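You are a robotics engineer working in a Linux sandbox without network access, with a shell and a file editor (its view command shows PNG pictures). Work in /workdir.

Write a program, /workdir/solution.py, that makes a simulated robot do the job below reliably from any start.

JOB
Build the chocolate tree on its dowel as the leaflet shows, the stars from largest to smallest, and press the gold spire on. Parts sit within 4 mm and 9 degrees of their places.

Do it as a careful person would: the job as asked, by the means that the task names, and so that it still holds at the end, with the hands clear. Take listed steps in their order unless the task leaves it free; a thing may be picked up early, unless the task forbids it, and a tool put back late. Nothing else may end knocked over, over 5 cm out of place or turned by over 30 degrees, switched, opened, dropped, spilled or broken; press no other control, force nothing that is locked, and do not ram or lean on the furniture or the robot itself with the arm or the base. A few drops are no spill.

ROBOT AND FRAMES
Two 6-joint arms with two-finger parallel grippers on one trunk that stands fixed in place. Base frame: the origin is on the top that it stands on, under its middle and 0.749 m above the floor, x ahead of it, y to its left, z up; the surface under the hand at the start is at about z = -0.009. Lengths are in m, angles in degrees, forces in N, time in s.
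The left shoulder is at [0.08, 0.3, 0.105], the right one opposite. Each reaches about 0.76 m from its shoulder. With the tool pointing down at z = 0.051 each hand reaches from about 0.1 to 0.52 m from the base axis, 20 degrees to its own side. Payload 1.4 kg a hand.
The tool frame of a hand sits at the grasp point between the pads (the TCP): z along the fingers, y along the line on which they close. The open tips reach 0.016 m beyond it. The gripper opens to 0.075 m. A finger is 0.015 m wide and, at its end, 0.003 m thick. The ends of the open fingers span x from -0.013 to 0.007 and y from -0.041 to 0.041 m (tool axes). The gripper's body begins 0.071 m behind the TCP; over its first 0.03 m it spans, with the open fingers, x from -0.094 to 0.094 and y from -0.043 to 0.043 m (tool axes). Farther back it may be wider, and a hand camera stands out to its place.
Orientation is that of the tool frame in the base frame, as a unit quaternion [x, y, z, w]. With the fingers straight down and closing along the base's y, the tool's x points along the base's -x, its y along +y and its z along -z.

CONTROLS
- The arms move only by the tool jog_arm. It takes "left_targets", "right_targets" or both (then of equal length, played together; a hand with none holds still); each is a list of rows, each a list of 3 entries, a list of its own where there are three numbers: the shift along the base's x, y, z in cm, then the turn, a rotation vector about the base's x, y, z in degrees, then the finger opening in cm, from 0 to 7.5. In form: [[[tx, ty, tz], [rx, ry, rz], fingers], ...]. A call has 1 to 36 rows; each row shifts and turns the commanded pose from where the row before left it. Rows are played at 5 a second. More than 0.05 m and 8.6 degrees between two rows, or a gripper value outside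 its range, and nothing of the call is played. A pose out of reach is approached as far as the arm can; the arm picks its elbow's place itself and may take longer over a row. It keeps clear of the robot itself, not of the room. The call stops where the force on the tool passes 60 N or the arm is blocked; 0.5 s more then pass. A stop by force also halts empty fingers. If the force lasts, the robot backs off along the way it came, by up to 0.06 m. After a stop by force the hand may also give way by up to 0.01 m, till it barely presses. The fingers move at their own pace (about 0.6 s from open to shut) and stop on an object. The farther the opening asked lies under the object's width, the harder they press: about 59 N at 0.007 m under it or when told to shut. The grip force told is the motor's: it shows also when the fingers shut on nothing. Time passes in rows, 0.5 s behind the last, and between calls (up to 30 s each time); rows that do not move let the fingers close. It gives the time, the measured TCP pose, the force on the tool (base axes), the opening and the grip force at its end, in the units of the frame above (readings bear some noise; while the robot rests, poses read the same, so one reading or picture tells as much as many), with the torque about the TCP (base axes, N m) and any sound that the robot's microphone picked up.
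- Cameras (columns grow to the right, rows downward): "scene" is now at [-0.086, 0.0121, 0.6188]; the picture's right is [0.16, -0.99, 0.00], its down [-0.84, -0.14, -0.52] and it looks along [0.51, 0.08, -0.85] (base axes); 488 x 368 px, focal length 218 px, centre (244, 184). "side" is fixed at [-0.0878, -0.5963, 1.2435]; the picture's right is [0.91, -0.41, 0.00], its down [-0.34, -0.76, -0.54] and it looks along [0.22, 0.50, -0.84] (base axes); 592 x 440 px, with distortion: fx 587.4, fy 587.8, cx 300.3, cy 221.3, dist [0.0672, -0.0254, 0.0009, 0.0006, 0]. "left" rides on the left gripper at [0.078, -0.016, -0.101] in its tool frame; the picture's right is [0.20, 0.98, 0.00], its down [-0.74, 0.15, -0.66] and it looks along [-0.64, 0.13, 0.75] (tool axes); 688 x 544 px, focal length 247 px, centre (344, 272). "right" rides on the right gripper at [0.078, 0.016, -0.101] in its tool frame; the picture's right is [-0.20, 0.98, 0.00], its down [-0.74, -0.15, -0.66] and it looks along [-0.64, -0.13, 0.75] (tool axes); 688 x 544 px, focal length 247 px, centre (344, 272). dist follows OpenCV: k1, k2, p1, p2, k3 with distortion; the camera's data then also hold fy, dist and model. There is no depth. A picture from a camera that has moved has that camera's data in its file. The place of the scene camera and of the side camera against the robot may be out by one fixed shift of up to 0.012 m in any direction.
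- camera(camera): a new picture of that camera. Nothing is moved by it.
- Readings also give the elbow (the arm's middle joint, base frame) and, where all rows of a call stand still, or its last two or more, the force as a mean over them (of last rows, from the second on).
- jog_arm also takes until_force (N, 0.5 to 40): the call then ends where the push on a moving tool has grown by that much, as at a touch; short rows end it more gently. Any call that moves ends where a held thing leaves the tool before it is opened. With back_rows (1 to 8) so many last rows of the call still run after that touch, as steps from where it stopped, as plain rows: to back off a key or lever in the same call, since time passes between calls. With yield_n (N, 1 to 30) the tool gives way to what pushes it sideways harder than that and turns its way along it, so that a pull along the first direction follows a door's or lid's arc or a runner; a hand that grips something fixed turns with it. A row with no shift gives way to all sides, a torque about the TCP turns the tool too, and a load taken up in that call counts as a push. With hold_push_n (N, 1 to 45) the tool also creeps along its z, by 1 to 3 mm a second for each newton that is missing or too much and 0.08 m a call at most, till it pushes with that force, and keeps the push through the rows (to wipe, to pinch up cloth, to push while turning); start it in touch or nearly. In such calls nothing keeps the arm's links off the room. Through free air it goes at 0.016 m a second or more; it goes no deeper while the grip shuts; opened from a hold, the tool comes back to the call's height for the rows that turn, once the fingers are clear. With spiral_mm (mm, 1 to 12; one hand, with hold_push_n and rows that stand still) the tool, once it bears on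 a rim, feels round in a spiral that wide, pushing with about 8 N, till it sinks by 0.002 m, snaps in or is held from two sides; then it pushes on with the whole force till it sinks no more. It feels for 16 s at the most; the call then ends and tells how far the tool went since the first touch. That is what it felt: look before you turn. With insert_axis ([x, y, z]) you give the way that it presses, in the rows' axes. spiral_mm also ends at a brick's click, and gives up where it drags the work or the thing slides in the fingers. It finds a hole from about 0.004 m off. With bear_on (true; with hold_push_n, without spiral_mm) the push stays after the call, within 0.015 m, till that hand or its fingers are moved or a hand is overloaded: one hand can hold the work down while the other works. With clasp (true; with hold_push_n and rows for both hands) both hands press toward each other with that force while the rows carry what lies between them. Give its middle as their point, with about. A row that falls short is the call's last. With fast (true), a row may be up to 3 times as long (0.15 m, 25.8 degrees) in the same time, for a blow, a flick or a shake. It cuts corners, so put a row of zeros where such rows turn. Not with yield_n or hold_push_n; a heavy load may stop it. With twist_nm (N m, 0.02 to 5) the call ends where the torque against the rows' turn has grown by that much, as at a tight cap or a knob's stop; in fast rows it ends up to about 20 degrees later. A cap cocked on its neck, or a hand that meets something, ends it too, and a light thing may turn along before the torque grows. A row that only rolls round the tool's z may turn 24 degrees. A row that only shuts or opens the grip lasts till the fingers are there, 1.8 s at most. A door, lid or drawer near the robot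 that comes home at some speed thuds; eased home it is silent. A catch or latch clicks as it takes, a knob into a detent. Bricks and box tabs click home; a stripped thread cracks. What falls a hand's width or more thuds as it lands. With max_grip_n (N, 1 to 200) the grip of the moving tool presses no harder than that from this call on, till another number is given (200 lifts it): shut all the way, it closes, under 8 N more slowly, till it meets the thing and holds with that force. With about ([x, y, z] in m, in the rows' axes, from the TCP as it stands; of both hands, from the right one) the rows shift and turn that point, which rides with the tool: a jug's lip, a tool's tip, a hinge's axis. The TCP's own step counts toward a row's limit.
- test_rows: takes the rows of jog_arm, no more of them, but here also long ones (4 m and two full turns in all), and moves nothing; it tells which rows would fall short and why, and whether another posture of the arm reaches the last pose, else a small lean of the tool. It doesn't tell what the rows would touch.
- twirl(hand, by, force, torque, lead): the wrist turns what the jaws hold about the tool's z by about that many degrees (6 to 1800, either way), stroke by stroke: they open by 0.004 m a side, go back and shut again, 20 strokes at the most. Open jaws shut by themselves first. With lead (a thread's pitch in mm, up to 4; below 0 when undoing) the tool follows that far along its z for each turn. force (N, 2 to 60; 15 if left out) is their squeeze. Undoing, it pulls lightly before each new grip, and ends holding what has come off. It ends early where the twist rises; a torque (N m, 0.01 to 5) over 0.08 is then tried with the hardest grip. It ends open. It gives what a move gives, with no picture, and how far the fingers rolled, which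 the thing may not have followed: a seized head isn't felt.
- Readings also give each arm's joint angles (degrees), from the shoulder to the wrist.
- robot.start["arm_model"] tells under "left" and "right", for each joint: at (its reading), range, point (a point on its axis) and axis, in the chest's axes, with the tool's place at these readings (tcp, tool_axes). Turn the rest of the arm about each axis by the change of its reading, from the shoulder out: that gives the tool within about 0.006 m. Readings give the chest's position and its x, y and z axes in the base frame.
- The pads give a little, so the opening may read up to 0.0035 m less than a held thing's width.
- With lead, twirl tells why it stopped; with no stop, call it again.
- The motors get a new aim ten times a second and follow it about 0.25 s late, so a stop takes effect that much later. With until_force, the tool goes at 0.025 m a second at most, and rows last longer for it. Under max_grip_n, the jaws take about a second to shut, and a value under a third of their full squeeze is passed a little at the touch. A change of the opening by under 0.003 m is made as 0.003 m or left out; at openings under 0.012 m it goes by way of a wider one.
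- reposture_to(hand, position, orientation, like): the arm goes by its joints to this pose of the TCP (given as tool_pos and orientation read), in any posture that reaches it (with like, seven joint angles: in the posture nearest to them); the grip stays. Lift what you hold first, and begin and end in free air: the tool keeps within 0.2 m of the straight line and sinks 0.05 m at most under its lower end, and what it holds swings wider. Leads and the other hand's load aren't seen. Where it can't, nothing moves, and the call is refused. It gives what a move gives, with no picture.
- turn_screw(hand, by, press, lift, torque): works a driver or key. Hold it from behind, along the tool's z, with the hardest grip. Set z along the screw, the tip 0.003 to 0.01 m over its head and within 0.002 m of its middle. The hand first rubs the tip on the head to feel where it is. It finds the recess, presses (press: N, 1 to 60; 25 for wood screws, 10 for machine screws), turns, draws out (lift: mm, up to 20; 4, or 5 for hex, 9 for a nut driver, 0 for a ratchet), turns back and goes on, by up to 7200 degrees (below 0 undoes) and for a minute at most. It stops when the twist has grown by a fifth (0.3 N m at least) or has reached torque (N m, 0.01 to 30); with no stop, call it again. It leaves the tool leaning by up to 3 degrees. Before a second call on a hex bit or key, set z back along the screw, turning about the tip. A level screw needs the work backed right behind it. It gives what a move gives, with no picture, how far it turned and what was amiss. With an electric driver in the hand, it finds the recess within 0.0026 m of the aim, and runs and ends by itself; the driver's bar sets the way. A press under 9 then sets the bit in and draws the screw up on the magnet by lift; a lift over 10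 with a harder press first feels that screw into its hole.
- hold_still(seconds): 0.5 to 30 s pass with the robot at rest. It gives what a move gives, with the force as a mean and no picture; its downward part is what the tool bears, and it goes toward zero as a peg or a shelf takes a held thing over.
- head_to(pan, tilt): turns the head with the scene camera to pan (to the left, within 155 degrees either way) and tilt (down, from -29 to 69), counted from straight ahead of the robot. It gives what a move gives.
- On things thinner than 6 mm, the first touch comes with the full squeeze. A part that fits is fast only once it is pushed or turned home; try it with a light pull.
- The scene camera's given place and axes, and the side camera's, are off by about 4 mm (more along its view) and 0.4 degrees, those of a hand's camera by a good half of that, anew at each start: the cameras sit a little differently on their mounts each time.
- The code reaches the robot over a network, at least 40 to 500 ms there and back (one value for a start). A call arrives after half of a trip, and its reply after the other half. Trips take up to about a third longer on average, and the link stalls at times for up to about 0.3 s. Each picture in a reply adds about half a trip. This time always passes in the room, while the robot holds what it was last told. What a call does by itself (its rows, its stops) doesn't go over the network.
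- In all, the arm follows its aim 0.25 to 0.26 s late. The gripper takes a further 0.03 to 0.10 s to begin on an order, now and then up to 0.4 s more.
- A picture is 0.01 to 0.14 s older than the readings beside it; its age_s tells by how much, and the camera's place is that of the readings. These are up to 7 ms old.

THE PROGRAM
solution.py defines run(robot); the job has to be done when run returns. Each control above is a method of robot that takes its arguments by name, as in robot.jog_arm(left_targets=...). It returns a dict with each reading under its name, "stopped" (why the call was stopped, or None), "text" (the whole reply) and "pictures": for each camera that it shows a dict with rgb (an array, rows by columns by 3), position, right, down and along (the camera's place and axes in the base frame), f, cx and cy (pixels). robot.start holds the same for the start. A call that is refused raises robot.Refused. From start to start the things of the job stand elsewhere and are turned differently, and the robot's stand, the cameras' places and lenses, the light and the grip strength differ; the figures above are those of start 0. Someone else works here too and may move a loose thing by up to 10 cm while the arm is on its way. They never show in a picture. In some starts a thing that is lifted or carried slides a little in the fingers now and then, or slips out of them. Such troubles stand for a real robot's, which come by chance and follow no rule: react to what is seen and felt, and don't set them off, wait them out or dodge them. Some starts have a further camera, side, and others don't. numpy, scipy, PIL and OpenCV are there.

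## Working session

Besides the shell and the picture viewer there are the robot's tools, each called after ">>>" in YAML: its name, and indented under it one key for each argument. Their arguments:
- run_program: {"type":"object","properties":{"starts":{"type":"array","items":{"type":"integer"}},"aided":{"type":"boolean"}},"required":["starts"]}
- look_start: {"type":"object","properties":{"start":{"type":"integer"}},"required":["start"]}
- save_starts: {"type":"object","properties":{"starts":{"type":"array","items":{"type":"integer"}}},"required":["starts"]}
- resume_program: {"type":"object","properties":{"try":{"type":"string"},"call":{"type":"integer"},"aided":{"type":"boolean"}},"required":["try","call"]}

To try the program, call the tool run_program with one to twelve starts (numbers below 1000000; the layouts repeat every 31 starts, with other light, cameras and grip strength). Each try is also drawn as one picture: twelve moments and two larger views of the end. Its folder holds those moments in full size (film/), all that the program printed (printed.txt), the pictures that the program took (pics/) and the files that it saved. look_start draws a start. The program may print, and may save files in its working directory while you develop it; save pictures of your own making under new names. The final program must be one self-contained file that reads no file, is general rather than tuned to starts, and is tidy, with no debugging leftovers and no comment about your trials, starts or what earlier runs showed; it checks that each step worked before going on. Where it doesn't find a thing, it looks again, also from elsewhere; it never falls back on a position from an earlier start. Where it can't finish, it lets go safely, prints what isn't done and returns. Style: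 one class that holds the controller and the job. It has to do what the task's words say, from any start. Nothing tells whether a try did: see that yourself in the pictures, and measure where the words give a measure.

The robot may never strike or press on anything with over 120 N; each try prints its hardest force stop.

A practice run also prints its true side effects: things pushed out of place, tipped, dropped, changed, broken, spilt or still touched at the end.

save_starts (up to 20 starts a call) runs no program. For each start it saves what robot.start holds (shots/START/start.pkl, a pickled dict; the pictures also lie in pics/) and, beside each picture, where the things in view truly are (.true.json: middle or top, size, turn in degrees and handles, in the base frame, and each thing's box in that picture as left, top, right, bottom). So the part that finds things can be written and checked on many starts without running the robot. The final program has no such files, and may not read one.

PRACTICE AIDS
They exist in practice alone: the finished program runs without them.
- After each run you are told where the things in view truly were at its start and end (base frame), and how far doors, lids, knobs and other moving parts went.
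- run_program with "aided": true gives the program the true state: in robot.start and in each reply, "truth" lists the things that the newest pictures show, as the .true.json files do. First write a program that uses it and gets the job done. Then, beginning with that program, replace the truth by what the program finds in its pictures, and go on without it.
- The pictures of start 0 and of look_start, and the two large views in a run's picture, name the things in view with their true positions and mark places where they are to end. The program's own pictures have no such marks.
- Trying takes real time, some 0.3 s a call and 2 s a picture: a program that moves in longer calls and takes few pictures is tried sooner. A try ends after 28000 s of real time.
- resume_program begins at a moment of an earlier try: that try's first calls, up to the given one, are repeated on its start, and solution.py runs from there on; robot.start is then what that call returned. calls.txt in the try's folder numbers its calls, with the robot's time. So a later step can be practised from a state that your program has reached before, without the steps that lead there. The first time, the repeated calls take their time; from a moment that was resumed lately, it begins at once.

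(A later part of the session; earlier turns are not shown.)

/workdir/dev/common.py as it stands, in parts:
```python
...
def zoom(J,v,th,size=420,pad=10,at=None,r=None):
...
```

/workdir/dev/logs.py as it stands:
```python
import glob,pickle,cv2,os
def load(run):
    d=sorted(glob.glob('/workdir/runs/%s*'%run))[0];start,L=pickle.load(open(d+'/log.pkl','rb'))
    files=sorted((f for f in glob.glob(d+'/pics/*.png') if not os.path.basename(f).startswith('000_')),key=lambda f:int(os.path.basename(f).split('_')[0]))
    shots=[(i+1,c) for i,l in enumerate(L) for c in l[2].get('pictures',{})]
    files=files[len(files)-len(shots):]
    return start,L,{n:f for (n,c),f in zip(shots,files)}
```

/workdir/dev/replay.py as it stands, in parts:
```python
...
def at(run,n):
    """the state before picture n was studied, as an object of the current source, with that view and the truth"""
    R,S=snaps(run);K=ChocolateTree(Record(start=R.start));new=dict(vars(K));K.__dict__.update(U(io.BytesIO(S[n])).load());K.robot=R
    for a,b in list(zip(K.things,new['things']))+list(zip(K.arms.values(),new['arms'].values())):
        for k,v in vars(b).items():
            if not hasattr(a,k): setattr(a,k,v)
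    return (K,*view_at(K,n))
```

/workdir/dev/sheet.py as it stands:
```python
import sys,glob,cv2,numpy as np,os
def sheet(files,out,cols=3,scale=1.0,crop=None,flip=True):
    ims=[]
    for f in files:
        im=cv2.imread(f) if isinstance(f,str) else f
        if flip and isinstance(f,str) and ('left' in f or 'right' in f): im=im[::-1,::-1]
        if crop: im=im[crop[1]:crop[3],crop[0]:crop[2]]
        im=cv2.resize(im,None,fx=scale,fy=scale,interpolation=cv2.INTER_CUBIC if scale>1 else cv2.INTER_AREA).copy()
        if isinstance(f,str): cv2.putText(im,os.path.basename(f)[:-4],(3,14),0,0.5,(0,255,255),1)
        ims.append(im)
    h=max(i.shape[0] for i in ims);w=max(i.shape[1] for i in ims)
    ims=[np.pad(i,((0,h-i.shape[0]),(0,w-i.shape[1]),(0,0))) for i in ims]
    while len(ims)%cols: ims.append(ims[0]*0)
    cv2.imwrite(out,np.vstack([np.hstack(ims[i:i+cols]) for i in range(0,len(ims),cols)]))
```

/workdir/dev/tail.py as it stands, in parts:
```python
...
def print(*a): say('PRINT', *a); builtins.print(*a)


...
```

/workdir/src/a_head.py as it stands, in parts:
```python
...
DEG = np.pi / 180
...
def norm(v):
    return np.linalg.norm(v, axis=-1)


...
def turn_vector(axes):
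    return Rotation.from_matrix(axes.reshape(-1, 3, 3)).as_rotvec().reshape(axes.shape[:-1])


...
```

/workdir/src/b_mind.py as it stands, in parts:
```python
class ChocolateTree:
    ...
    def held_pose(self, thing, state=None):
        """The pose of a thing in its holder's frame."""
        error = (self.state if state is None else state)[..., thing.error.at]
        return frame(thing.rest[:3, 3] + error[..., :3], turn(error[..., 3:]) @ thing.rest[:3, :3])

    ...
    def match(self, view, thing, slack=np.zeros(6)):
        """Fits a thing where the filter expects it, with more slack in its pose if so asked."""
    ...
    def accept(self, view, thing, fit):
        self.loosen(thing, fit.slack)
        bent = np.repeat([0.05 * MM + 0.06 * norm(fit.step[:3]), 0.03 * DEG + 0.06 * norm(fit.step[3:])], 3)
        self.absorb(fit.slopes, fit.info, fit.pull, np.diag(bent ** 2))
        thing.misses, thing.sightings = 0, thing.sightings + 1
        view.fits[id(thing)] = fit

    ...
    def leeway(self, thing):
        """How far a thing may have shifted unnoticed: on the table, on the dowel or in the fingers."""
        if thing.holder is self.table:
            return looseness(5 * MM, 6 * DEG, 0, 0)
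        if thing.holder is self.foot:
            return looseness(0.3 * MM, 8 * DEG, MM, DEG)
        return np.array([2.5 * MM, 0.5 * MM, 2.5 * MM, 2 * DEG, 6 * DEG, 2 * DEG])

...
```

```bash
cd /workdir; cat src/e_job.py; cat dev/tail.py; cat dev/mk.sh; cat dev/ed.py
```

```text
    # ------------------------------------------------------------ the steps of the job

    def confirm(self, arm, thing):
        """Looks at a thing from where the arm is; raises if it isn't there."""
        if id(thing) not in self.look(arm).fits:
            if thing.holder is self.table:
                thing.misses += 1
                self.inspect(arm, thing, 2)
            raise RuntimeError(f"the {thing.name} isn't where it was")

    def confirm_tree(self, planned, *viewers):
        """Looks at the tree; raises if it isn't seen on the place that was planned with."""
        views = [self.look(arm) for arm in viewers if arm]
        if not any(id(thing) in view.fits for view in views for thing in [self.foot] + self.stack):
            self.foot.misses += 1
        if self.foot.misses or norm(self.dowel(0) - planned) > 15 * MM:
            raise RuntimeError("the tree isn't where it was")

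    def grasp(self, arm, part):
        """Shuts the fingers on a part; tells whether they found it as wide as it is."""
        self.fingers(arm, 0, max_grip_n=grip_force(part.name))
        for _ in range(4):
            gap = arm.gap
            self.fingers(arm, 0)
            if gap - arm.gap < 0.5 * MM:
                break
        if -8 * MM < arm.gap - grip_width(part.name) < (9 if part.name == "spire" else 3) * MM:
            return True
        self.fingers(arm, open_width(part.name))
        return False

    def take_over(self, arm, part, held):
        """Notes a part as held; the fingers have centred it, and may have turned it if it lay askew."""
        skew = abs(held[1, 2])
        held[1, 3] = 0
        arm.load, arm.held_gap = part, arm.gap
        self.assign(part, arm, held, [MM, 0.5 * MM, MM, DEG + skew / 3, 1.5 * DEG, DEG + skew / 2])

    def pick(self, part, way):
        """Takes a part from the table and lifts it."""
        arm, name = way.arm, part.name

        def goal(lift):
            return grip_pose(name, self.pose(part), self.level() + lift, way.heading, way.tilt)

        arm.opening = open_width(name) + 20 * MM * way.skew
        self.travel(arm, goal(way.hover))
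        planned = goal(0)
        self.confirm(arm, part)
        room = self.clearance(arm, self.solve(arm, goal(0))[None], arm.opening, None, [part], False)[0]
        if norm(goal(0)[:3, 3] - planned[:3, 3]) > 15 * MM or room < 0:
            raise RuntimeError(f"things have moved round the {name}")
        above = (25 * MM if name == "spire" else part.shape.height) + 3 * MM
        self.glide(arm, goal(above))
        self.settle(arm, goal(above), MM)
        self.confirm(arm, part)
        self.settle(arm, goal(above))
        self.glide(arm, goal(MM), 8 * MM)
        self.settle(arm, goal(0), 0.8 * MM, tries=3)
        held = inverse(self.tool(arm)) @ self.pose(part)
        taken = self.grasp(arm, part)
        if taken:
            self.take_over(arm, part, held)
        self.glide(arm, moved(self.tool(arm), way.hover * UP))
        if not taken:
            self.loosen(part, looseness(3 * MM, 5 * DEG * (name in STARS or name == "spire")))
            raise RuntimeError(f"the grip on the {name} went wrong")
        self.look(arm)

    def release(self, arm, holder, rest, sigmas):
        part, arm.load = arm.load, None
        self.assign(part, holder, rest, sigmas)
        self.fingers(arm, open_width(part.name))

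    def put_down(self, arm, spots=()):
        """Lays the held part on the table, on one of some spots or else on the best that is free."""
        part, known = arm.load, {}
        options = []
        for spot in list(spots) + list(self.free_spots(part)[:60]):
            options.append((*self.relay(arm, part, self.held_pose(part), spot, known), spot))
            cost, heading, spot = min(options, key=lambda option: option[0])
            if cost < (20 if len(options) > 8 or len(options) == len(spots) else 0):
                break
        if cost == np.inf:
            raise RuntimeError(f"no spot is free for the {part.name}")

        def goal(lift):
            return resting_pose(part.name, self.held_pose(part), spot + (self.level() + lift) * UP, heading)

        self.travel(arm, goal(HOVER))
        self.loosen(part, CREEP)
        self.look(arm)
        if self.clearance(arm, self.solve(arm, goal(0))[None], open_width(part.name), part, (), False)[0] < 2 * MM:
            raise RuntimeError(f"the spot for the {part.name} isn't free")
        self.glide(arm, goal(5 * MM))
        self.settle(arm, goal(0.3 * MM), MM, tries=3)
        pose = self.pose(part)
        self.release(arm, self.table, lying(part.name, middle(part.name, pose) * [1, 1, 0], yaw_of(part.name, pose)),
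                     looseness(2 * MM, 3 * DEG * (part.name not in ("ring", "trunk"))))
        self.glide(arm, moved(self.tool(arm), HOVER * UP))
        self.confirm(arm, part)

    def offset(self, part):
        """Where a held part's hole is, from the dowel's tip."""
        return self.pose(part)[:3, 3] - self.dowel(DOWEL_TOP)

    def thread(self, arm):
        """Sets the held part on the dowel, lowers it and lets it go."""
        part = arm.load
        _, first, last = self.threading(arm, part, self.held_pose(part))
        entry = 4 * MM if part.name == "spire" else 7 * MM

        def goal(height):
            held = self.held_pose(part)
            tool = upright_pose(held, self.dowel(height), last, self.due_yaw(part.name))
            twist = np.interp(height, [self.lowest(part, held), DOWEL_TOP - entry], [0, first - last])
            return tool @ held @ frame(axes=turn(twist * UP)) @ inverse(held)

        def go(height, tolerance=0.5 * MM, tries=5):
            self.glide(arm, goal(height), 10 * MM)
            self.settle(arm, goal(height), tolerance, self.held_pose(part)[:3, 3], tries)

        planned, self.snapped = self.dowel(0), False
        self.travel(arm, goal(DOWEL_TOP + APPROACH))
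        self.loosen(part, CREEP)
        self.confirm_tree(planned, arm)
        mate = self.watch(arm)
        for _ in range(4):
            for _ in range(3):
                go(DOWEL_TOP + 4 * MM)
                self.confirm_tree(planned, mate, arm)
                if norm(self.offset(part)[:2]) < 1.2 * MM:
                    break
            self.settle(arm, goal(DOWEL_TOP + 4 * MM), 0.5 * MM, self.held_pose(part)[:3, 3])
            self.glide(arm, goal(DOWEL_TOP - entry), 4 * MM)
            self.loosen(part, 2 * CREEP)
            self.loosen(self.foot, looseness(0.7 * MM, 0, 0, 0))
            self.look(arm)
            if self.offset(part)[2] < -entry / 2:
                break
        else:
            go(DOWEL_TOP + APPROACH, 3 * MM)
            raise RuntimeError(f"the {part.name} didn't go onto the dowel")
        lowest = max(self.seat() + 1.5 * MM, self.lowest(part, self.held_pose(part)))
        now = DOWEL_TOP + self.offset(part)[2]
        for height in np.linspace(now, lowest, int(max(now - lowest, 0) / (30 * MM)) + 2)[1:]:
            go(height, 1.2 * MM, 2)
            if DOWEL_TOP + self.offset(part)[2] > height + 5 * MM:
                break
        self.leave_on_dowel(arm)

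    def leave_on_dowel(self, arm):
        part = arm.load
        seated = inverse(self.pose(self.foot)) @ self.pose(part)
        loose = part.name == "spire"
        self.release(arm, self.foot, frame((self.seat() + 2 * MM * loose) * UP, turn(heading_of(seated[:3, 0]) * UP)),
                     looseness(0.3 * MM, 3 * DEG, (0.3 + loose) * MM, (0.3 + loose) * DEG))
        self.stack.append(part)
        self.loosen(self.foot, looseness(1.5 * MM, DEG, 0, 0))
        self.withdraw(arm)
        if id(part) not in self.look(arm).fits and not self.inspect(arm, part):
            print(f"The {part.name} isn't seen on the tree.")

    def withdraw(self, arm):
        """Takes open fingers away from the tree."""
        self.glide(arm, moved(self.tool(arm), 3 * MM * UP))
        tool = self.tool(arm)
        back = np.cross(UP, tool[:3, 1])
        ways = [way * back + rise * UP for way, rise in ((0.06, 0.05), (0.06, 0.02), (0.04, 0.02), (0.02, 0.05))]
        for shift in ways:
            q = self.solve(arm, moved(tool, shift))
            if joint_room(q) > 2 * DEG and self.clearance(arm, q[None], arm.opening, None, [self.foot])[0] > 3 * MM:
                return self.glide(arm, moved(tool, shift))

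    def press(self):
        """Lays the flat of a finger on the spire's tip and bears down, ever harder, until it snaps on."""
        spire = self.stack[-1]
        self.park_both()

        def tip():
            return apply(self.pose(spire), spire.shape.height * UP[None])[0]

        def goal(lift):
            return pressing_pose(tip() + lift * UP, heading)

        planned, (arm, heading) = self.dowel(0), self.pressing(tip())
        self.fingers(arm, 0, max_grip_n=40)
        self.travel(arm, goal(APPROACH))
        self.confirm_tree(planned, arm)
        self.glide(arm, goal(6 * MM), 8 * MM)
        self.settle(arm, goal(6 * MM), MM, FLAT)
        self.look(arm)
        self.settle(arm, goal(6 * MM), MM, FLAT)
        self.glide(arm, goal(0), 3 * MM)
        rest, lead = arm.aim, press_lead(arm.side, arm.q)
        try:
            for force in np.arange(4, PRESS + 1, 4):
                self.drive(arm, [rest + force * lead] * 2)
                if self.snapped or self.reply[arm.name + "_contact_force"][2] > 52:
                    break
        finally:
            self.drive(arm, arm.aim + np.outer(eased(10), rest - 5 * lead - arm.aim))
            self.glide(arm, goal(APPROACH))
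        self.loosen(spire, looseness(0, 0, 2 * MM, DEG))
        self.loosen(self.foot, looseness(1.5 * MM, DEG, 0, 0))
        self.look(arm)

    def next_part(self, name):
        """The part of a kind that lies nearest to the tree, if one is known."""
        loose = [t for t in self.parts if t.name == name and t.holder is self.table]
        return min(loose, key=lambda t: norm(self.pose(t)[:3, 3] - self.dowel(0)), default=None)

    def add(self, name):
        """One try at getting a part nearer to its place on the tree."""
        arm = next((arm for arm in self.arms.values() if arm.load), None)
        spots = []
        if arm is None:
            part = self.search(lambda: self.next_part(name))
            if part is None:
                raise RuntimeError(f"the {name} can't be found")
            self.park_both()
            way = self.plan(part)
            arm, spots = way.arm, way.spots
            self.pick(part, way)
        if spots or self.threading(arm, arm.load, self.held_pose(arm.load))[0] == np.inf:
            self.put_down(arm, spots)
        else:
            self.thread(arm)

    def get_bearings(self):
        """Finds the foot, calibrates both arms on it, and finds the parts."""
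        self.overview(self.leaflet)
        self.overview(self.foot)
        self.territory.append(self.dowel(0))
        self.park_both()
        for arm in self.arms.values():
            for _ in range(10):
                if len(arm.views) < 6:
                    self.survey(self.survey_options(arm))
            self.park(arm)
        self.search(lambda: len(self.known()) == len(self.things), 8)

    def attempt(self, step, *arguments):
        """Does a step; tells whether it went without trouble."""
        try:
            step(*arguments)
            return True
        except (RuntimeError, self.robot.Refused) as trouble:
            print(f"Trouble: {trouble}.")
            return False

    def advance(self):
        """One try at the next step of the job."""
        if self.foot.misses:
            self.park_both()
            self.overview(self.foot)
        if len(self.stack) < len(ORDER):
            self.add(ORDER[len(self.stack)])
        else:
            self.press()

    def done(self):
        return len(self.stack) == len(ORDER) and self.snapped

    def finish(self):
        """Lays down what is still held, clears the hands and tells what is left to do."""
        for arm in self.arms.values():
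            for _ in range(3):
                if arm.load is not None:
                    self.attempt(self.put_down, arm)
            if len(arm.views):
                self.attempt(self.park, arm)
        if len(self.stack) < len(ORDER):
            print("Not done: these parts aren't on the tree:", ", ".join(ORDER[len(self.stack):]))
        elif not self.snapped:
            print("Not done: the spire is on the dowel, but hasn't snapped home.")

    def run(self):
        if any(self.attempt(self.get_bearings) for _ in range(3)):
            tries = 0
            while not self.done() and tries < 10:
                height = len(self.stack)
                self.attempt(self.advance)
                tries = 0 if len(self.stack) > height else tries + 1
        self.finish()


def run(robot):
    ChocolateTree(robot).run()


# ======================================================== development only
import pickle as _pk, traceback as _tb, time as _time
np.set_printoptions(precision=1, suppress=True, linewidth=200)


class Spy:
    def __init__(s, r):
        s.r, s.start, s.Refused, s.log, s.truth = r, r.start, getattr(r, 'Refused', Exception), [], r.start.get('truth')
        s.n = 0

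    def __getattr__(s, name):
        def call(**k):
            s.n += 1
            try:
                r = getattr(s.r, name)(**k)
            except s.Refused as e:
                s.log.append((name, k, {'refused': str(e)})); raise
            s.log.append((name, k, {**r, 'pictures': {c: {a: b for a, b in p.items() if a != 'rgb'} for c, p in r.get('pictures', {}).items()}}))
            if name == 'camera': s.truth = r.get('truth')
            t = r['text']
            if r.get('stopped') or 'heard' in t: say('   !', s.n, r.get('stopped'), [l for l in t.split('\n') if 'heard' in l])
            return r
        return call


_LOG = []
def say(*a): _LOG.append(' '.join(map(str, a)))


def _tname(t):
    n = t['name']
    return 'star %d' % (1 + int(np.argmin([abs(s[0] * 2e-3 - t['size'][0]) for s in STARS.values()]))) if 'star' in n else n.split()[-1]


import io as _io, zlib as _zl
_SNAP = {}
class _P(_pk.Pickler):
    def persistent_id(s, o): return next((n for n, v in SHAPES.items() if v is o), None) if type(o) is Record else None


class Dev(ChocolateTree):
    def view_of(s, picture, arm):
        b = _io.BytesIO(); _P(b).dump({k: v for k, v in vars(s).items() if k not in ('robot', 'reply', 'spots', 'prospect', 'stand', 'plates') and not callable(v)}); _SNAP[s.robot.n] = b.getvalue()
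        return super().view_of(picture, arm)

    def tr(s, th):
        c = middle(th.name, s.pose(th)); C = [t for t in s.robot.truth or [] if _tname(t) == th.name]
        return min(C, key=lambda t: norm(c - t['centre'])) if C else None

    def look(s, arm):
        v = super().look(arm); who = sys._getframe(1).f_code.co_name
        if who in ('confirm_tree', '<listcomp>'): who = sys._getframe(2).f_code.co_name
        o = ['  look', s.robot.n, arm.name[0], who, 'fits', len(v.fits), 'known', len(s.known())]
        for th in [a.load for a in s.arms.values() if a.load] + [s.foot] * (who in ('thread', 'leave_on_dowel', 'press') or any(a.load for a in s.arms.values())) + s.stack[-1:] * (who in ('leave_on_dowel', 'press')) + [t for t in [s.target] if t and t.holder is s.table]:
            f = v.fits.get(id(th)); o += ['|', th.name, 'q%.2f n%d' % (f.quality, len(f.outline.uv)) if f else 'MISS']
            t = s.tr(th)
            if t: o += [(middle(th.name, s.pose(th)) - t['centre']) * 1e3, 'tilt%d' % t['tilt']] + (['yaw%.0f' % wrap(yaw_of(th.name, s.pose(th)) / DEG - t['yaw'], 60)] if th.name in STARS else [])
        for a in s.arms.values():
            if a.load and who == 'thread':
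                o += ['| off', s.offset(a.load) * 1e3]; t, f = s.tr(a.load), s.tr(s.foot)
                if t and f: o += ['true', (np.subtract(t['centre'], f['centre']) - UP * (a.load.shape.height / 2 + .103)) * 1e3]
        say(*o); return v
    target = None

    def plan(s, part):
        s.target = part; w = super().plan(part)
        say('PLAN', s.robot.n, 't%.0f' % s.reply['clock'], part.name, w.arm.name, 'h%.0f a%.0f cost %.1f' % (w.heading / DEG, w.tilt / DEG, w.cost), 'relay' * len(w.spots), s.pose(part)[:2, 3] * 100); return w

    def grasp(s, arm, part):
        r = super().grasp(arm, part); say('  grasp', s.robot.n, r, '%.1f' % (arm.gap * 1e3), s.reply[arm.name + '_gripper_force']); return r

    def glance(s, th):
        p = s.held_pose(th)[:2, 3]; r = super().glance(th); say('  glance', s.robot.n, th.name, r, (s.held_pose(th)[:2, 3] - p) * 1e3); return r

    def forget(s, th): say('  FORGET', s.robot.n, th.name); super().forget(th)

    def drive(s, arm, aims, **k):
        try: super().drive(arm, aims, **k)
        finally:
            if sys._getframe(1).f_code.co_name == 'press': say('  press', s.robot.n, s.reply[arm.name + '_contact_force'], s.tool(arm)[:3, 3] * 1e3, (arm.aim - arm.q) / DEG, '%.1f' % (arm.gap * 1e3))


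import sys, builtins
def print(*a): say('PRINT', *a); builtins.print(*a)


def run(robot):
    spy = Spy(robot); t0 = _time.process_time()
    try:
        J = Dev(spy); J.run()
    except Exception:
        say(_tb.format_exc()); builtins.print(_tb.format_exc()[-700:])
    finally:
        builtins.print('stack', len(J.stack), 'snapped', J.snapped, 'calls', spy.n, 'pics', sum(l[0] == 'camera' for l in spy.log), 'clock', J.reply['clock'], 'cpu %.0f' % (_time.process_time() - t0))
        _pk.dump((spy.start, spy.log), open('log.pkl', 'wb')); _pk.dump(_SNAP, open('snap.pkl', 'wb')); open('dev.txt', 'w').write('\n'.join(_LOG) + '\n')
#!/bin/sh
cd /workdir; cat src/*.py > solution.py; [ "$1" = final ] || cat dev/tail.py >> solution.py; python -m py_compile solution.py && wc -l solution.py
A,B,C,D,E=['/workdir/src/'+n for n in('a_head.py','b_mind.py','c_move.py','d_plan.py','e_job.py')]
def sub(f,a,b):
    s=open(f).read();assert s.count(a)==1,(s.count(a),f,a);open(f,'w').write(s.replace(a,b))
def cut(f,a,b,new):
    s=open(f).read();assert s.count(a)==1,(s.count(a),a);i=s.index(a);j=s.index(b,i+len(a)) if b else len(s);open(f,'w').write(s[:i]+new+s[j:])
```

```bash
cd /workdir; cat dev/brief.py; cat dev/replay.py; cat dev/x3.py; ls runs | tail -30; nproc; free -g | head -2; df -h /workdir | tail -1
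```

```text
import sys,glob,re
for d in sorted(sum([glob.glob('/workdir/runs/%s*'%a) for a in sys.argv[1:]],[])):
    print('==',d[14:]);L=open(d+'/dev.txt').read().split('\n');cur=None;n=0;out=[]
    for l in L:
        if l.startswith('PLAN'):
            w=l.split();out.append(' '.join(w[1:2]+w[3:]).replace('star ','s').replace('cost ','c').replace('left','L').replace('right','R').split('[')[0].strip())
        elif ' thread ' in l: out[-1]+='.' if not re.search(r'known \d+ \| [a-z]+( \d)? MISS',l) else l.split()[2]
        elif l.startswith(('PRINT','   !')) or 'FORGET' in l: out.append('\n  <'+l.strip()[:110]+'>')
        elif 'leave_on' in l and re.search(r'\| (star \d|ring|trunk|spire) MISS',l): out[-1]+='?'
    print(' | '.join(out))
"""Replays a run with its own source up to a call; gives the live object."""
import sys;sys.path.insert(0,'/workdir/dev')
from common import *
from logs import load
class Stop(BaseException): pass
class Replay:
    class Refused(Exception): pass
    def __init__(s,run,upto): s.start,s.L,s.F=load(run);s.i=0;s.upto=upto
    def reply(s,n):
        r=dict(s.L[n-1][2]);r['pictures']={c:{**p,'rgb':cv2.imread(s.F[n])[:,:,::-1].copy()} for c,p in r.get('pictures',{}).items()};return r
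    def __getattr__(s,name):
        def call(**k):
            if s.i+1>=s.upto or s.i>=len(s.L): raise Stop
            s.i+=1;assert s.L[s.i-1][0]==name,(s.i,name,s.L[s.i-1][0])
            if 'refused' in s.L[s.i-1][2]: raise s.Refused(s.L[s.i-1][2]['refused'])
            return s.reply(s.i)
        return call
def replay(run,upto,hook=None):
    """state just before call number upto, as an object of the CURRENT source"""
    d=sorted(glob.glob('/workdir/runs/%s*'%run))[0];f=f'/tmp/rp_{os.path.basename(d)}_{upto}.pkl';R=Replay(run,upto)
    if not os.path.exists(f) or hook:
        m=types.ModuleType('old');exec(compile(open(d+'/solution.py').read(),d+'/solution.py','exec'),m.__dict__);m.print=lambda *a:0
        J=m.Dev(m.Spy(R))
        if hook: hook(J,m)
        try: J.run()
        except Stop: pass
        pickle.dump({k:v for k,v in vars(J).items() if k!='robot' and not callable(v)},open(f,'wb'))
    K=ChocolateTree(Record(start=R.start));K.__dict__.update(pickle.load(open(f,'rb')));K.robot=R
    for t in K.things: t.shape=SHAPES[t.name]
    return K
def view_at(K,n):
    r=K.robot.reply(n);c=list(r['pictures'])[0];return K.view_of(r['pictures'][c],K.arms.get(c)),r.get('truth')
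import io,functools
class U(pickle.Unpickler):
    def persistent_load(s,n): return SHAPES[n]
@functools.lru_cache(2)
def snaps(run):
    d=sorted(glob.glob('/workdir/runs/%s*'%run))[0];R=Replay(run,10**9)
    if not os.path.exists(d+'/snap.pkl'):
        m=types.ModuleType('old');exec(compile(open(d+'/solution.py').read(),d+'/solution.py','exec'),m.__dict__);m.print=lambda *a:0
        J=m.Dev(m.Spy(R));S={};vo=J.view_of
        class P(pickle.Pickler):
            def persistent_id(s,o): return next((n for n,v in m.SHAPES.items() if v is o),None) if type(o) is Record else None
        def view_of(p,a):
            b=io.BytesIO();P(b).dump({k:v for k,v in vars(J).items() if k not in('robot','reply') and not callable(v)});S[R.i]=b.getvalue();return vo(p,a)
        J.view_of=view_of
        try: J.run()
        except (Stop,Exception): pass
        pickle.dump(S,open(d+'/snap.pkl','wb'))
    return R,pickle.load(open(d+'/snap.pkl','rb'))
def at(run,n):
    """the state before picture n was studied, as an object of the current source, with that view and the truth"""
    R,S=snaps(run);K=ChocolateTree(Record(start=R.start));new=dict(vars(K));K.__dict__.update(U(io.BytesIO(S[n])).load());K.robot=R
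    for a,b in list(zip(K.things,new['things']))+list(zip(K.arms.values(),new['arms'].values())):
        for k,v in vars(b).items():
            if not hasattr(a,k): setattr(a,k,v)
    return (K,*view_at(K,n))

def grip_force(name): return 11 if name in STARS else 8
class Dev(Dev):
    def run(s):
        s.get_bearings()
        for part in s.parts[:7] + s.parts[7::2] + s.parts[12:]:
            if part.holder is s.table: s.attempt(s.one, part)
            for a in s.arms.values():
                if a.load: s.attempt(s.put_down, a)

    def one(s, part):
        s.park_both(); s.target = part; spot = middle(part.name, s.pose(part)) * [1, 1, 0]; yaw = None
        way = min(s.grips(part, s.pose(part)), key=lambda w: w.cost + 3 * (w.tilt - .6 * (part.name != 'spire')) ** 2); arm = way.arm
        s.pick(part, way); o = ['EXP', part.name, arm.name[0], 'rel%.0f' % wrap(way.heading / DEG - s.tr(part)['yaw'], 180)]
        def droop(): s.loosen(part, 3 * CREEP); s.look(arm); o.append('d%.1f' % ((upright_tilt(s.held_pose(part)) - way.tilt) / DEG))
        def gap(): o.append('%.0f/%.1f' % (s.reply[arm.name + '_gripper_force'], arm.gap * 1e3))
        here = s.tool(arm); gap()
        if part.name in ('star 1', 'star 2', 'star 3'):
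            droop(); s.park(arm); s.travel(arm, here); droop(); s.note(s.robot.hold_still(seconds=20)); droop()
        s.glide(arm, moved(here, -(way.hover - 2 * MM) * UP))
        arm.load = None
        for f in (16, 25, 40, 40):
            s.fingers(arm, 0, max_grip_n=f); gap()
        s.assign(part, s.table, lying(part.name, spot, 0), looseness(3 * MM, 20 * DEG))
        s.fingers(arm, open_width(part.name)); s.glide(arm, here); say(*o)
007_start25
007_start4
007_start8
008_start8
009_start8
010_start8
011_start8
012_start8
013_start8
014_start3
015_start13
015_start16
015_start3
015_start8
016_start16
016_start3
016_start8
017_start16
017_start25
017_start3
018_start0
018_start1
018_start13
018_start2
018_start5
018_start6
019_start0
019_start16
019_start5
019_start7
2
               total        used        free      shared  buff/cache   available
Mem:               3           0           3           0           0           3
/dev/vda        252G  2.2G   79G   3% /
```

```bash
cd /workdir; sed -n 1,95p runs/018_start1/dev.txt | cut -c1-230
```

```text
  glance 1 leaflet True [685.7 159.9]
  glance 2 foot True [283.7 -27.9]
  glance 9 foot True [0.3 0.5]
  look 10 l survey fits 1 known 2
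  glance 13 foot True [0.1 0.1]
  look 14 l survey fits 10 known 11
  look 17 l survey fits 3 known 12
  look 20 l survey fits 10 known 12
  look 23 l survey fits 5 known 12
  look 26 l survey fits 5 known 12
  glance 31 foot True [-0.2  0.3]
  look 32 r survey fits 10 known 12
  look 35 r survey fits 8 known 12
  look 38 r survey fits 4 known 12
  look 41 r survey fits 8 known 13
  look 44 r survey fits 8 known 13
  look 47 r survey fits 11 known 13
  look 52 r survey fits 6 known 14
  look 55 r survey fits 9 known 15
PLAN 57 t94 trunk right h30 a50 cost 2.5  [33.9 17.9]
  look 60 r confirm fits 8 known 15 | trunk q0.82 n148 [-2.6  2.4  3.3] tilt0
  look 66 r confirm fits 8 known 15 | trunk q0.81 n136 [-2.6  2.4  3.4] tilt0
  grasp 75 True 36.7 24.4
  look 77 r pick fits 9 known 15 | trunk q0.95 n99 [-2.4  2.1  4. ] tilt1 | foot MISS [-2.2  1.4  3.5] tilt0
  look 80 r thread fits 11 known 15 | trunk q0.95 n99 [-2.   1.7  3.5] tilt2 | foot q0.95 n199 [-2.3  1.3  3.5] tilt0 | off [-1.7 -1.8 22. ] true [-2. -2. 22.]
  look 84 l thread fits 8 known 15 | trunk q0.90 n42 [-2.7  1.4  3.2] tilt2 | foot q0.99 n239 [-2.3  1.4  3.5] tilt0 | off [-0.6 -0.   3.7] true [0. 0. 4.]
  look 85 r thread fits 11 known 15 | trunk q0.92 n99 [-2.6  1.6  3.5] tilt2 | foot q0.96 n233 [-2.4  1.3  3.5] tilt0 | off [-0.3  0.3  4. ] true [0. 0. 4.]
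  look 87 r thread fits 11 known 15 | trunk q0.95 n99 [-2.3  1.9  4. ] tilt2 | foot q0.96 n243 [-2.5  1.3  3.5] tilt0 | off [ 0.1 -0.3 -6.4] true [ 0. -1. -7.]
  look 98 r leave_on_dowel fits 10 known 15 | foot q0.92 n315 [-1.9  1.4  3.5] tilt0 | trunk q0.72 n64 [-2.8  1.3  3.6] tilt0
PLAN 102 t152 star 1 left h280 a35 cost 0.0  [ 18.2 -21.3]
  look 105 l confirm fits 3 known 15 | star 1 q0.88 n342 [-2.4  0.5  3.4] tilt0 yaw0
  look 112 l confirm fits 3 known 15 | star 1 q0.89 n276 [-2.4  0.4  3.6] tilt0 yaw0
  grasp 123 True 65.0 31.0
  look 125 l pick fits 3 known 15 | star 1 q0.74 n228 [-2.4 -0.4  3.5] tilt1 yaw-1 | foot q0.80 n89 [-1.9  1.4  3.9] tilt0
  look 128 l thread fits 9 known 15 | star 1 q0.67 n226 [-0.6 -1.3  3. ] tilt2 yaw-1 | foot q0.92 n252 [-1.8  1.5  4. ] tilt0 | off [-3.8  1.4 22. ] true [-5.  4. 23.]
  look 137 r thread fits 10 known 15 | star 1 q0.64 n203 [-2.1 -0.2  3.8] tilt1 yaw-1 | foot q0.93 n187 [-1.8  1.4  4.2] tilt0 | off [-1.3  0.5  4.6] true [-1.  2.  5.]
  look 138 l thread fits 9 known 15 | star 1 q0.62 n229 [-2.1  0.   3.8] tilt1 yaw-1 | foot q0.93 n249 [-1.8  1.3  4.3] tilt0 | off [-1.3  0.7  4.4] true [-1.  2.  5.]
  look 145 r thread fits 11 known 15 | star 1 q0.66 n203 [-2.2  0.9  3.8] tilt1 yaw-1 | foot q0.94 n188 [-1.8  1.3  4.5] tilt0 | off [-0.3  0.6  4.4] true [0. 1. 5.]
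  look 146 l thread fits 9 known 15 | star 1 q0.62 n227 [-2.2  0.6  4. ] tilt1 yaw-1 | foot q0.90 n251 [-1.8  1.3  4.5] tilt0 | off [-0.3  0.3  4.5] true [0. 1. 5.]
  look 152 l thread fits 9 known 15 | star 1 q0.64 n226 [-0.8 -0.2  3.5] tilt1 yaw-1 | foot q0.91 n250 [-1.5  1.4  4.5] tilt0 | off [ 0.8 -1.6 -8. ] true [ 0.  0. -7.]
  look 169 l leave_on_dowel fits 9 known 15 | foot q0.91 n208 [-0.8  0.3  4.5] tilt0 | star 1 q0.64 n215 [-0.7  0.5  4.1] tilt0 yaw-0
PLAN 173 t232 ring left h330 a50 cost 0.6  [41.5  6.6]
  look 176 l confirm fits 8 known 15 | ring q0.85 n104 [-2.   1.9  4.7] tilt0
  look 179 l confirm fits 8 known 15 | ring q0.81 n96 [-1.9  1.9  4.7] tilt0
  grasp 187 True 26.3 23.6
  look 189 l pick fits 8 known 15 | ring q0.65 n78 [-2.4  2.8  4.1] tilt1 | foot q0.84 n90 [-0.8  0.   4.9] tilt0
  look 192 l thread fits 6 known 15 | ring q0.80 n78 [-2.7  1.8  4.6] tilt1 | foot q0.94 n157 [-0.9  0.2  4.9] tilt0 | off [-0.8 -0.5 24.6] true [ 1. -2. 25.]
  look 197 r thread fits 10 known 15 | ring q0.90 n46 [-2.   2.3  4.4] tilt0 | foot q0.83 n153 [-1.3  0.6  4.9] tilt0 | off [ 0.3 -0.2  3.6] true [ 1. -2.  4.]
  look 198 l thread fits 5 known 15 | ring q0.78 n78 [-2.2  1.7  4.4] tilt0 | foot q0.94 n190 [-1.3  0.7  4.9] tilt0 | off [ 0.1 -1.   3.5] true [ 1. -2.  4.]
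  look 205 l thread fits 6 known 15 | ring q0.77 n78 [-3.1  1.9  5.2] tilt0 | foot q0.97 n192 [-2.3  1.3  4.8] tilt0 | off [ 0.2  0.6 -6.6] true [ 1.  0. -7.]
  look 216 l leave_on_dowel fits 7 known 15 | foot q0.75 n235 [ 0.4 -0.4  4.8] tilt0 | ring q0.83 n55 [-0.9 -0.3  4.4] tilt0
PLAN 220 t291 star 2 left h367 a35 cost 0.1  [44.3 23.7]
  look 223 l confirm fits 6 known 15 | star 2 q0.92 n306 [-2.5  2.4  4.7] tilt0 yaw0
  look 228 l confirm fits 6 known 15 | star 2 q0.91 n260 [-2.5  2.4  4.7] tilt0 yaw0
  grasp 233 True 58.8 35.4
  look 235 l pick fits 5 known 15 | star 2 q0.76 n206 [0.7 3.9 3.5] tilt1 yaw-0 | foot MISS [ 0.4 -0.4  4.9] tilt0
  look 238 l thread fits 7 known 15 | star 2 q0.84 n202 [ 0.3 -4.6  3.3] tilt6 yaw1 | foot q0.89 n190 [-0.7  0.6  4.9] tilt0 | off [ 0.9  0.3 17.4] true [ 0.  5. 19.]
  look 247 r thread fits 8 known 15 | star 2 q0.64 n116 [-0.7 -5.5  4.3] tilt1 yaw0 | foot q0.82 n120 [-0.8  1.   5.1] tilt0 | off [ 0.2 -0.4  4.2] true [0. 6. 5.]
  look 248 l thread fits 6 known 15 | star 2 q0.89 n201 [ 0.1 -5.   3.8] tilt1 yaw1 | foot q0.93 n184 [-1.   1.2  5.1] tilt0 | off [ 1.1 -0.1  3.7] true [0. 6. 5.]
  look 255 l thread fits 6 known 15 | star 2 q0.88 n199 [ 0.3 -4.5  3.5] tilt1 yaw0 | foot q0.96 n182 [-1.2  1.6  5.1] tilt0 | off [ 1.6 -4.2 -2.6] true [ 0.  2. -1.]
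  look 258 r thread fits 8 known 15 | star 2 q0.64 n115 [-0.3 -4.   4.2] tilt1 yaw1 | foot q0.83 n119 [-1.1  1.6  5.2] tilt0 | off [-0.3  0.3  4. ] true [-1.  6.  5.]
  look 259 l thread fits 6 known 15 | star 2 q0.86 n201 [ 0.1 -4.   3.8] tilt1 yaw1 | foot q0.94 n183 [-1.2  1.7  5.2] tilt0 | off [0.3 0.3 3.6] true [-1.  6.  5.]
  look 262 l thread fits 5 known 15 | star 2 MISS [-0.1 -4.   0.4] tilt4 yaw-0 | foot q0.94 n184 [-1.4  1.9  5.2] tilt0 | off [ 2.3 -1.  -4.8] true [ 1.  5. -0.]
   ! 266 None ['heard: thud']
  look 269 l leave_on_dowel fits 6 known 15 | foot q0.92 n199 [-1.5  1.1  5.2] tilt0 | star 2 q0.82 n209 [-1.7  1.1  5.1] tilt0 yaw1
PLAN 273 t350 ring left h330 a40 cost 0.1  [46.7  0.5]
  look 276 l confirm fits 5 known 15 | ring q0.80 n101 [-1.8  2.8  5.1] tilt0
  look 279 l confirm fits 5 known 15 | ring q0.88 n97 [-1.8  2.8  5.1] tilt0
  grasp 289 True 26.3 23.1
  look 291 l pick fits 4 known 15 | ring q0.86 n77 [-0.8  2.   4.9] tilt0 | foot MISS [-1.6  1.6  5.3] tilt0
  look 294 l thread fits 5 known 15 | ring q0.84 n77 [-2.   1.9  4.9] tilt1 | foot q0.93 n154 [-1.6  1.7  5.3] tilt0 | off [-1.5 -1.7 24.7] true [-1. -2. 25.]
  look 303 r thread fits 7 known 15 | ring q0.85 n29 [-2.7  1.2  4.6] tilt0 | foot q0.92 n115 [-1.6  1.7  5.2] tilt0 | off [0.9 0.4 4.4] true [2. 1. 5.]
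  look 304 l thread fits 5 known 15 | ring q0.80 n78 [-2.6  1.8  4.7] tilt0 | foot q0.94 n155 [-1.6  1.8  5.2] tilt0 | off [1.  1.  4.4] true [2. 1. 5.]
  look 308 r thread fits 7 known 15 | ring q0.82 n30 [-3.   1.4  5.1] tilt0 | foot q0.92 n113 [-1.6  1.8  5.2] tilt0 | off [ 0.6 -0.3  3.9] true [2. 0. 4.]
  look 309 l thread fits 5 known 15 | ring q0.80 n78 [-2.9  1.7  5.1] tilt0 | foot q0.92 n156 [-1.6  1.8  5.2] tilt0 | off [0.7 0.  3.9] true [2. 0. 4.]
  look 316 l thread fits 6 known 15 | ring q0.85 n79 [-2.9  1.3  5.6] tilt1 | foot q0.92 n141 [-1.8  1.8  5.2] tilt0 | off [-1.1  0.5 -5.7] true [ 0.  1. -6.]
  look 326 l leave_on_dowel fits 7 known 15 | foot q0.86 n215 [-1.8  0.7  5.2] tilt0 | ring q0.81 n36 [-1.   0.7  5. ] tilt0
PLAN 330 t415 star 3 left h43 a35 cost 0.1  [54.4 44.7]
  look 333 l confirm fits 1 known 15 | star 3 q0.91 n263 [-3.8  4.7  5.2] tilt0 yaw0
  look 338 l confirm fits 1 known 15 | star 3 q0.90 n225 [-3.8  4.8  5.2] tilt0 yaw0
  grasp 349 True 50.1 31.6
  look 351 l pick fits 1 known 15 | star 3 q0.79 n162 [-2.4  4.8  4.8] tilt0 yaw-1 | foot MISS [-1.8  0.7  5.3] tilt0
  look 354 l thread fits 7 known 15 | star 3 q0.67 n160 [ 0.3 -1.   4.1] tilt1 yaw-0 | foot q0.91 n158 [-2.   0.9  5.3] tilt0 | off [-1.6  0.1 19.9] true [-4.  2. 21.]
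  look 363 r thread fits 9 known 15 | star 3 q0.78 n199 [-0.8  1.5  4.8] tilt1 yaw0 | foot q0.92 n111 [-2.2  1.   5.3] tilt0 | off [-0.6  1.6  5.5] true [-2.  1.  6.]
  look 364 l thread fits 7 known 15 | star 3 q0.67 n163 [-1.1  1.   5. ] tilt1 yaw0 | foot q0.92 n154 [-2.2  1.   5.3] tilt0 | off [-0.9  1.   5.7] true [-2.  1.  6.]
  look 371 r thread fits 9 known 15 | star 3 q0.76 n201 [-1.7  1.4  5.4] tilt1 yaw1 | foot q0.92 n110 [-2.2  1.   5.3] tilt0 | off [0.5 1.4 3.1] true [0. 1. 3.]
  look 372 l thread fits 7 known 15 | star 3 q0.63 n161 [-2.3  0.8  5.7] tilt1 yaw0 | foot q0.89 n152 [-2.3  1.1  5.3] tilt0 | off [-0.   0.8  3.4] true [0. 1. 3.]
  look 379 l thread fits 7 known 15 | star 3 q0.62 n162 [-1.   0.5  4.7] tilt0 yaw0 | foot q0.93 n147 [-2.3  1.2  5.3] tilt0 | off [ 0.4 -0.7 -7.5] true [-1.  0. -7.]
  look 393 l leave_on_dowel fits 6 known 15 | foot q0.90 n189 [-1.5  0.6  5.3] tilt0 | star 3 q0.70 n168 [-0.4  0.6  5.1] tilt0 yaw-1
PLAN 397 t486 ring right h15 a35 cost 0.0  [ 47.6 -17.2]
  look 400 r confirm fits 3 known 15 | ring q0.87 n100 [-1.2  2.3  5.2] tilt0
  look 402 r confirm fits 3 known 15 | ring q0.80 n100 [-1.2  2.3  5.2] tilt0
  grasp 410 True 26.9 22.0
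  look 412 r pick fits 3 known 15 | ring q0.87 n75 [-1.1  2.1  4.6] tilt0 | foot MISS [-1.4  0.6  5.3] tilt0
  look 415 r thread fits 7 known 15 | ring q0.94 n76 [-2.5 -0.5  5.4] tilt1 | foot q0.98 n118 [-1.6  0.8  5.3] tilt0 | off [ 0.1 -0.1 26.1] true [ 1.  1. 26.]
```

```bash
cd /workdir; cat dev/common.py; grep -E "pick|EXP|grasp" runs/019_start0/dev.txt | cut -c1-170 | head -40
```

```text
import sys,pickle,json,glob,time,types,os
sys.path[:0]=['/workdir/dev']
import numpy as np,cv2
np.set_printoptions(precision=3,suppress=True,linewidth=200)
def source(): return ''.join(open(f).read() for f in sorted(glob.glob('/workdir/src/*.py')))
open('/tmp/prog.py','w').write(source());sys.path.insert(0,'/tmp')
import prog
from prog import *
from sheet import sheet
def tname(t):
    n=t['name']
    if 'star' in n: return 'star %d'%(1+int(np.argmin([abs(s[0]*2e-3-t['size'][0]) for s in STARS.values()])))
    return n.split()[-1]
def alltruth(st):
    Tt={}
    for f in glob.glob(f'/workdir/shots/{st%31}/pics/*.true.json'):
        for t in json.load(open(f))['things']: Tt[(t['name'],tuple(t['centre']))]=t
    return list(Tt.values())
def true_rest(t):
    n=tname(t);c=np.array([*t['centre'][:2],0]);y=t['yaw']*DEG
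    if n=='leaflet': return frame(c,turn(UP*y))@frame((0,-.0965,0))
    return lying(n,c,y+np.pi*(n=='spire'))
def overlay(J,view,things=None,z=1,box=None):
    im=((np.clip(view.image[:,:,2::-1]/255.,0,1))**.8*255).astype('u1');h,w=im.shape[:2];box=box or (0,0,w,h)
    im=cv2.resize(im[box[1]:box[3],box[0]:box[2]],None,fx=z,fy=z,interpolation=cv2.INTER_CUBIC)
    for t in things or J.known():
        o=trace(view,t.shape,inverse(J.eye(view,J.state))@J.pose(t),J.occlusion(view,J.state,t))
        for u in (o.uv-box[:2]+.5)*z-.5: cv2.circle(im,tuple(int(round(a)) for a in u),1 if z>1.5 else 0,(0,255,0) if id(t) in view.fits else (0,0,255),-1)
    return im[::-1,::-1].copy() if view.arm else im
def errors(J,tr):
    o=[]
    for th in J.known():
        if th.holder is not J.table or th is J.leaflet: continue
        M=J.pose(th);c=middle(th.name,M);C=[t for t in tr if tname(t)==th.name];t=min(C,key=lambda t:norm(c-t['centre']))
        o.append((th.name,(c-t['centre'])*1e3))
    return o
def restored(start,run='007_start8'):
    J=ChocolateTree(Record(start=start));J.state,J.cov,L=pickle.load(open(f'/workdir/dev/{run}.state','rb'))
    for t,(k,r,s) in zip(J.things,L): t.holder=J.table if k else None;t.rest=r;t.sightings=s
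    for a in J.arms.values(): J.fade(a.drift,0)
    return J
def zoom(J,v,th,size=420,pad=10,at=None,r=None):
    C=inverse(J.eye(v,J.state))@J.pose(th);uv=trace(v,th.shape,C).uv
    c=(uv.min(0)+uv.max(0))/2 if at is None else pixels(v,apply(C,np.array([at],float)))[0];r=r or (uv.max(0)-uv.min(0)).max()/2+pad
    z=size/2/r*(-1 if v.arm else 1);A=np.array([[z,0,size/2-z*c[0]],[0,z,size/2-z*c[1]]])
    im=cv2.warpAffine(((np.clip(v.image[:,:,2::-1]/255.,0,1))**.8*255).astype('u1'),A,(size,size),flags=cv2.INTER_CUBIC)
    o=trace(v,th.shape,C,J.occlusion(v,J.state,th),1.5)
    for p,w in zip(o.uv@A[:,:2].T+A[:,2],o.outward): cv2.circle(im,tuple(int(round(a)) for a in p),1,((0,255,0) if w else (255,200,0)) if id(th) in v.fits else (0,0,255),-1)
    return im
  grasp 97 True 35.9 9.5
  look 99 l pick fits 6 known 15 | trunk q0.88 n106 [ -2.9 -10.4   0.2] tilt0 | foot q0.78 n90 [ 0.2 -9.9  0.4] tilt0
EXP trunk l rel53 9/35.9 11/34.7 19/30.9 28/25.8 32/22.7
  grasp 116 True 68.9 13.0
  look 118 r pick fits 2 known 15 | star 1 q0.72 n231 [ -2.5 -15.7  28.5] tilt24 yaw-1 | foot MISS [ 0.2 -9.9  1. ] tilt0
EXP star 1 r rel-33 14/68.9 d13.0 d13.0 d13.0 13/68.9 21/68.5 33/68.3 34/68.3
  grasp 144 True 26.9 8.1
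  look 146 r pick fits 6 known 15 | ring q0.93 n79 [ -5.5 -12.5  -0.5] tilt0 | foot q0.86 n77 [  0.1 -10.1   1.1] tilt0
EXP ring r rel40 7/26.9 16/26.5 22/26.2 34/26.0 34/26.0
  grasp 168 True 60.9 12.0
  look 170 l pick fits 4 known 15 | star 2 q0.81 n208 [  7.4 -11.    1.5] tilt0 yaw-1 | foot MISS [  0.1 -10.1   1.1] tilt0
EXP star 2 l rel89 12/60.9 d0.3 d0.5 d0.8 12/60.9 22/60.5 33/60.1 33/60.1
  grasp 201 True 26.7 9.9
  look 203 l pick fits 1 known 15 | ring q0.82 n79 [ 9.3 -9.8  0.7] tilt0 | foot MISS [  0.1 -10.1   1. ] tilt0
EXP ring l rel77 10/26.7 10/26.7 21/26.2 34/26.0 34/26.0
  grasp 227 True 52.7 12.7
  look 229 l pick fits 3 known 15 | star 3 q0.94 n176 [ 8.1 -5.2  0.8] tilt1 yaw-1 | foot MISS [  0.1 -10.    1.1] tilt0
EXP star 3 l rel-31 13/52.7 d0.8 d0.8 d1.1 13/52.7 22/52.5 34/52.3 33/52.3
  grasp 261 True 26.7 9.5
  look 263 r pick fits 4 known 15 | ring q0.90 n79 [ -7.2 -11.9   0.1] tilt0 | foot MISS [  0.2 -10.1   1. ] tilt0
EXP ring r rel-44 9/26.7 16/26.2 22/26.2 34/25.8 34/25.8
  grasp 287 True 46.0 10.6
  look 289 l pick fits 5 known 15 | star 4 q0.83 n158 [-5.3 -9.7  0.3] tilt2 yaw-2 | foot MISS [  0.3 -10.2   1.1] tilt0
EXP star 4 l rel88 11/46.0 11/46.0 21/45.6 34/45.4 34/45.4
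  grasp 316 True 38.9 10.7
  look 318 r pick fits 4 known 15 | star 5 q0.84 n124 [-0.4 -3.2  0.6] tilt0 yaw-1 | foot q0.88 n26 [  0.3 -10.1   1.1] tilt0
EXP star 5 r rel89 11/38.9 11/38.9 22/38.6 34/38.2 34/38.2
  grasp 342 True 31.9 10.5
  look 344 r pick fits 3 known 15 | star 6 q0.89 n96 [ -9.9 -13.1   0.5] tilt0 yaw-1 | foot MISS [  0.3 -10.1   1.1] tilt0
EXP star 6 r rel29 11/31.9 10/31.9 21/31.7 34/31.5 34/31.5
  grasp 370 True 23.1 5.8
  look 372 l pick fits 3 known 15 | spire q0.86 n143 [  2.6 -14.2   0.3] tilt87 | foot MISS [  0.2 -10.1   1.2] tilt0
EXP spire l rel63 5/23.1 14/22.7 22/22.3 34/22.1 33/22.1
```

```bash
cd /workdir; cat > dev/bias.py <<'E'
from replay import *
import re
np.set_printoptions(precision=1)
ims=[]
for run in sys.argv[1:]:
    for l in open(glob.glob('/workdir/runs/%s*/dev.txt'%run)[0]):
        m=re.match(r'  look (\d+) (\w) pick',l)
        if not m: continue
        K,v,tr=at(run,int(m[1]));a=v.arm;p=a.load
        h0=K.held_pose(p);f=K.match(v,p,2*K.leeway(p));K.accept(v,p,f);h=K.held_pose(p)
        ray=h0[:3,3]-a.camera[:3,3];d=norm(ray);ray/=d
        print(run,m[1],p.name,'q%.2f'%f.quality,'shift',(h-h0)[:3,3]*1e3,'along %.1f of %.0f'%((h-h0)[:3,3]@ray*1e3,d*1e3),'turn',turn_vector(h[:3,:3]@h0[:3,:3].T)/DEG)
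        if p.name in('star 2','star 3','star 1'): ims.append(zoom(K,v,p,640))
cv2.imwrite('/workdir/v/bias.png',np.vstack([np.hstack(ims[1:3]),np.hstack(ims[4:6])]))
E
cd dev; python bias.py 019_start0 019_start5 019_start7 019_start16
```

```text
019_start0 99 trunk q0.91 shift [-0.1 -0.2  0.2] along 0.2 of 140 turn [ 0.2  0.1 -0.1]
019_start0 118 star 1 q0.44 shift [ 3.2 -0.7 -9.9] along -9.7 of 192 turn [ 3.3 12.4 -0.1]
019_start0 146 ring q0.91 shift [ 0.2 -0.  -0.7] along -0.7 of 141 turn [-0.4  2.2  0.3]
019_start0 170 star 2 q0.81 shift [-0.5  0.   0.5] along 0.7 of 184 turn [0.2 0.2 0.3]
019_start0 203 ring q0.57 shift [-1.   0.2  2.5] along 2.6 of 140 turn [ 0.7  6.2 -0.5]
019_start0 229 star 3 q0.94 shift [-0.9  0.3  0.8] along 1.2 of 177 turn [-0.1  0.5 -0.5]
019_start0 263 ring q0.90 shift [ 0.9 -0.  -0.2] along -0.6 of 141 turn [ 0.2  1.9 -0.1]
019_start0 289 star 4 q0.82 shift [1.6 0.3 2.2] along 0.9 of 172 turn [-0.   2.4 -0.3]
019_start0 318 star 5 q0.81 shift [-1.3 -0.3  1.2] along 1.7 of 167 turn [ 0.1 -0.   0.2]
019_start0 344 star 6 q0.89 shift [-0.9  0.   0.9] along 1.3 of 161 turn [0.4 0.2 0.1]
019_start0 372 spire q0.88 shift [ 1.4 -0.   0.9] along -0.2 of 142 turn [-0.2  1.5 -0.4]
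019_start5 70 trunk q0.94 shift [ 1.4  0.1 -0.4] along -1.0 of 140 turn [ 0.1 -0.  -0.1]
019_start5 94 star 1 q0.82 shift [-1.8 -1.   1.2] along 2.2 of 192 turn [ 0.2 -0.2  0.4]
019_start5 133 ring q0.88 shift [ 1.4 -0.1 -0.1] along -0.8 of 140 turn [ 0.1  0.1 -0.1]
019_start5 158 star 2 q0.85 shift [ 0.4 -0.2  1.2] along 0.7 of 185 turn [0.4 0.1 0.8]
019_start5 186 ring q0.90 shift [-1.1 -0.  -0.6] along 0.0 of 141 turn [ 0.4 -0.4 -0.3]
019_start5 241 ring q0.88 shift [ 1.6 -0.1  0.3] along -0.6 of 140 turn [ 0.2 -0.2 -0.1]
019_start5 269 star 4 q0.76 shift [-2.9  0.1  0.5] along 2.1 of 172 turn [0.5 0.2 1. ]
019_start5 293 star 5 q0.83 shift [-1.3  0.8  0.6] along 1.3 of 167 turn [-0.5 -0.2 -0. ]
019_start5 320 star 6 q0.95 shift [-1.7 -0.2  1.4] along 2.1 of 161 turn [0.1 0.  0.3]
019_start7 66 trunk q0.79 shift [ 0.  -0.1 -0.8] along -0.7 of 141 turn [ 0.7  0.  -0.4]
019_start7 91 star 1 q0.80 shift [-0.1  1.2 -1.3] along -0.9 of 191 turn [-0.5 -0.4 -0.5]
019_start7 126 ring q0.71 shift [-1.6 -0.4  1.8] along 2.4 of 141 turn [ 0.   2.2 -0. ]
019_start7 150 star 2 q0.81 shift [-2.   0.6 -1. ] along 0.5 of 184 turn [-0.4 -0.2 -0.3]
019_start7 184 ring q0.91 shift [ 1.8 -0.1 -1.2] along -1.9 of 141 turn [ 0.1  0.1 -0.1]
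019_start7 210 star 3 q0.90 shift [-0.6  0.5  0.1] along 0.5 of 178 turn [-0.5  0.3 -0.6]
019_start7 244 ring q0.92 shift [ 2.4  0.1 -0.6] along -1.8 of 141 turn [ 0.2  0.1 -0.1]
019_start7 268 star 4 q0.81 shift [-1.5 -0.1  0.5] along 1.3 of 172 turn [0.3 0.1 1. ]
019_start7 309 star 6 q0.87 shift [-0.3  0.6 -0.8] along -0.4 of 161 turn [-0.8 -0.7 -0.7]
019_start7 337 spire q0.86 shift [ 1.2  0.2 -1. ] along -1.5 of 146 turn [0.1 0.5 0.2]
019_start16 67 trunk q0.93 shift [1.6 0.  0.2] along -0.6 of 141 turn [ 0.1  0.1 -0.1]
019_start16 95 star 1 q0.61 shift [ 6.   0.2 -0.7] along -4.2 of 192 turn [-7.8 12.4  7.5]
019_start16 122 ring q0.78 shift [ 0.6  0.1 -0.7] along -0.9 of 140 turn [-0.1  0.3  0.1]
```

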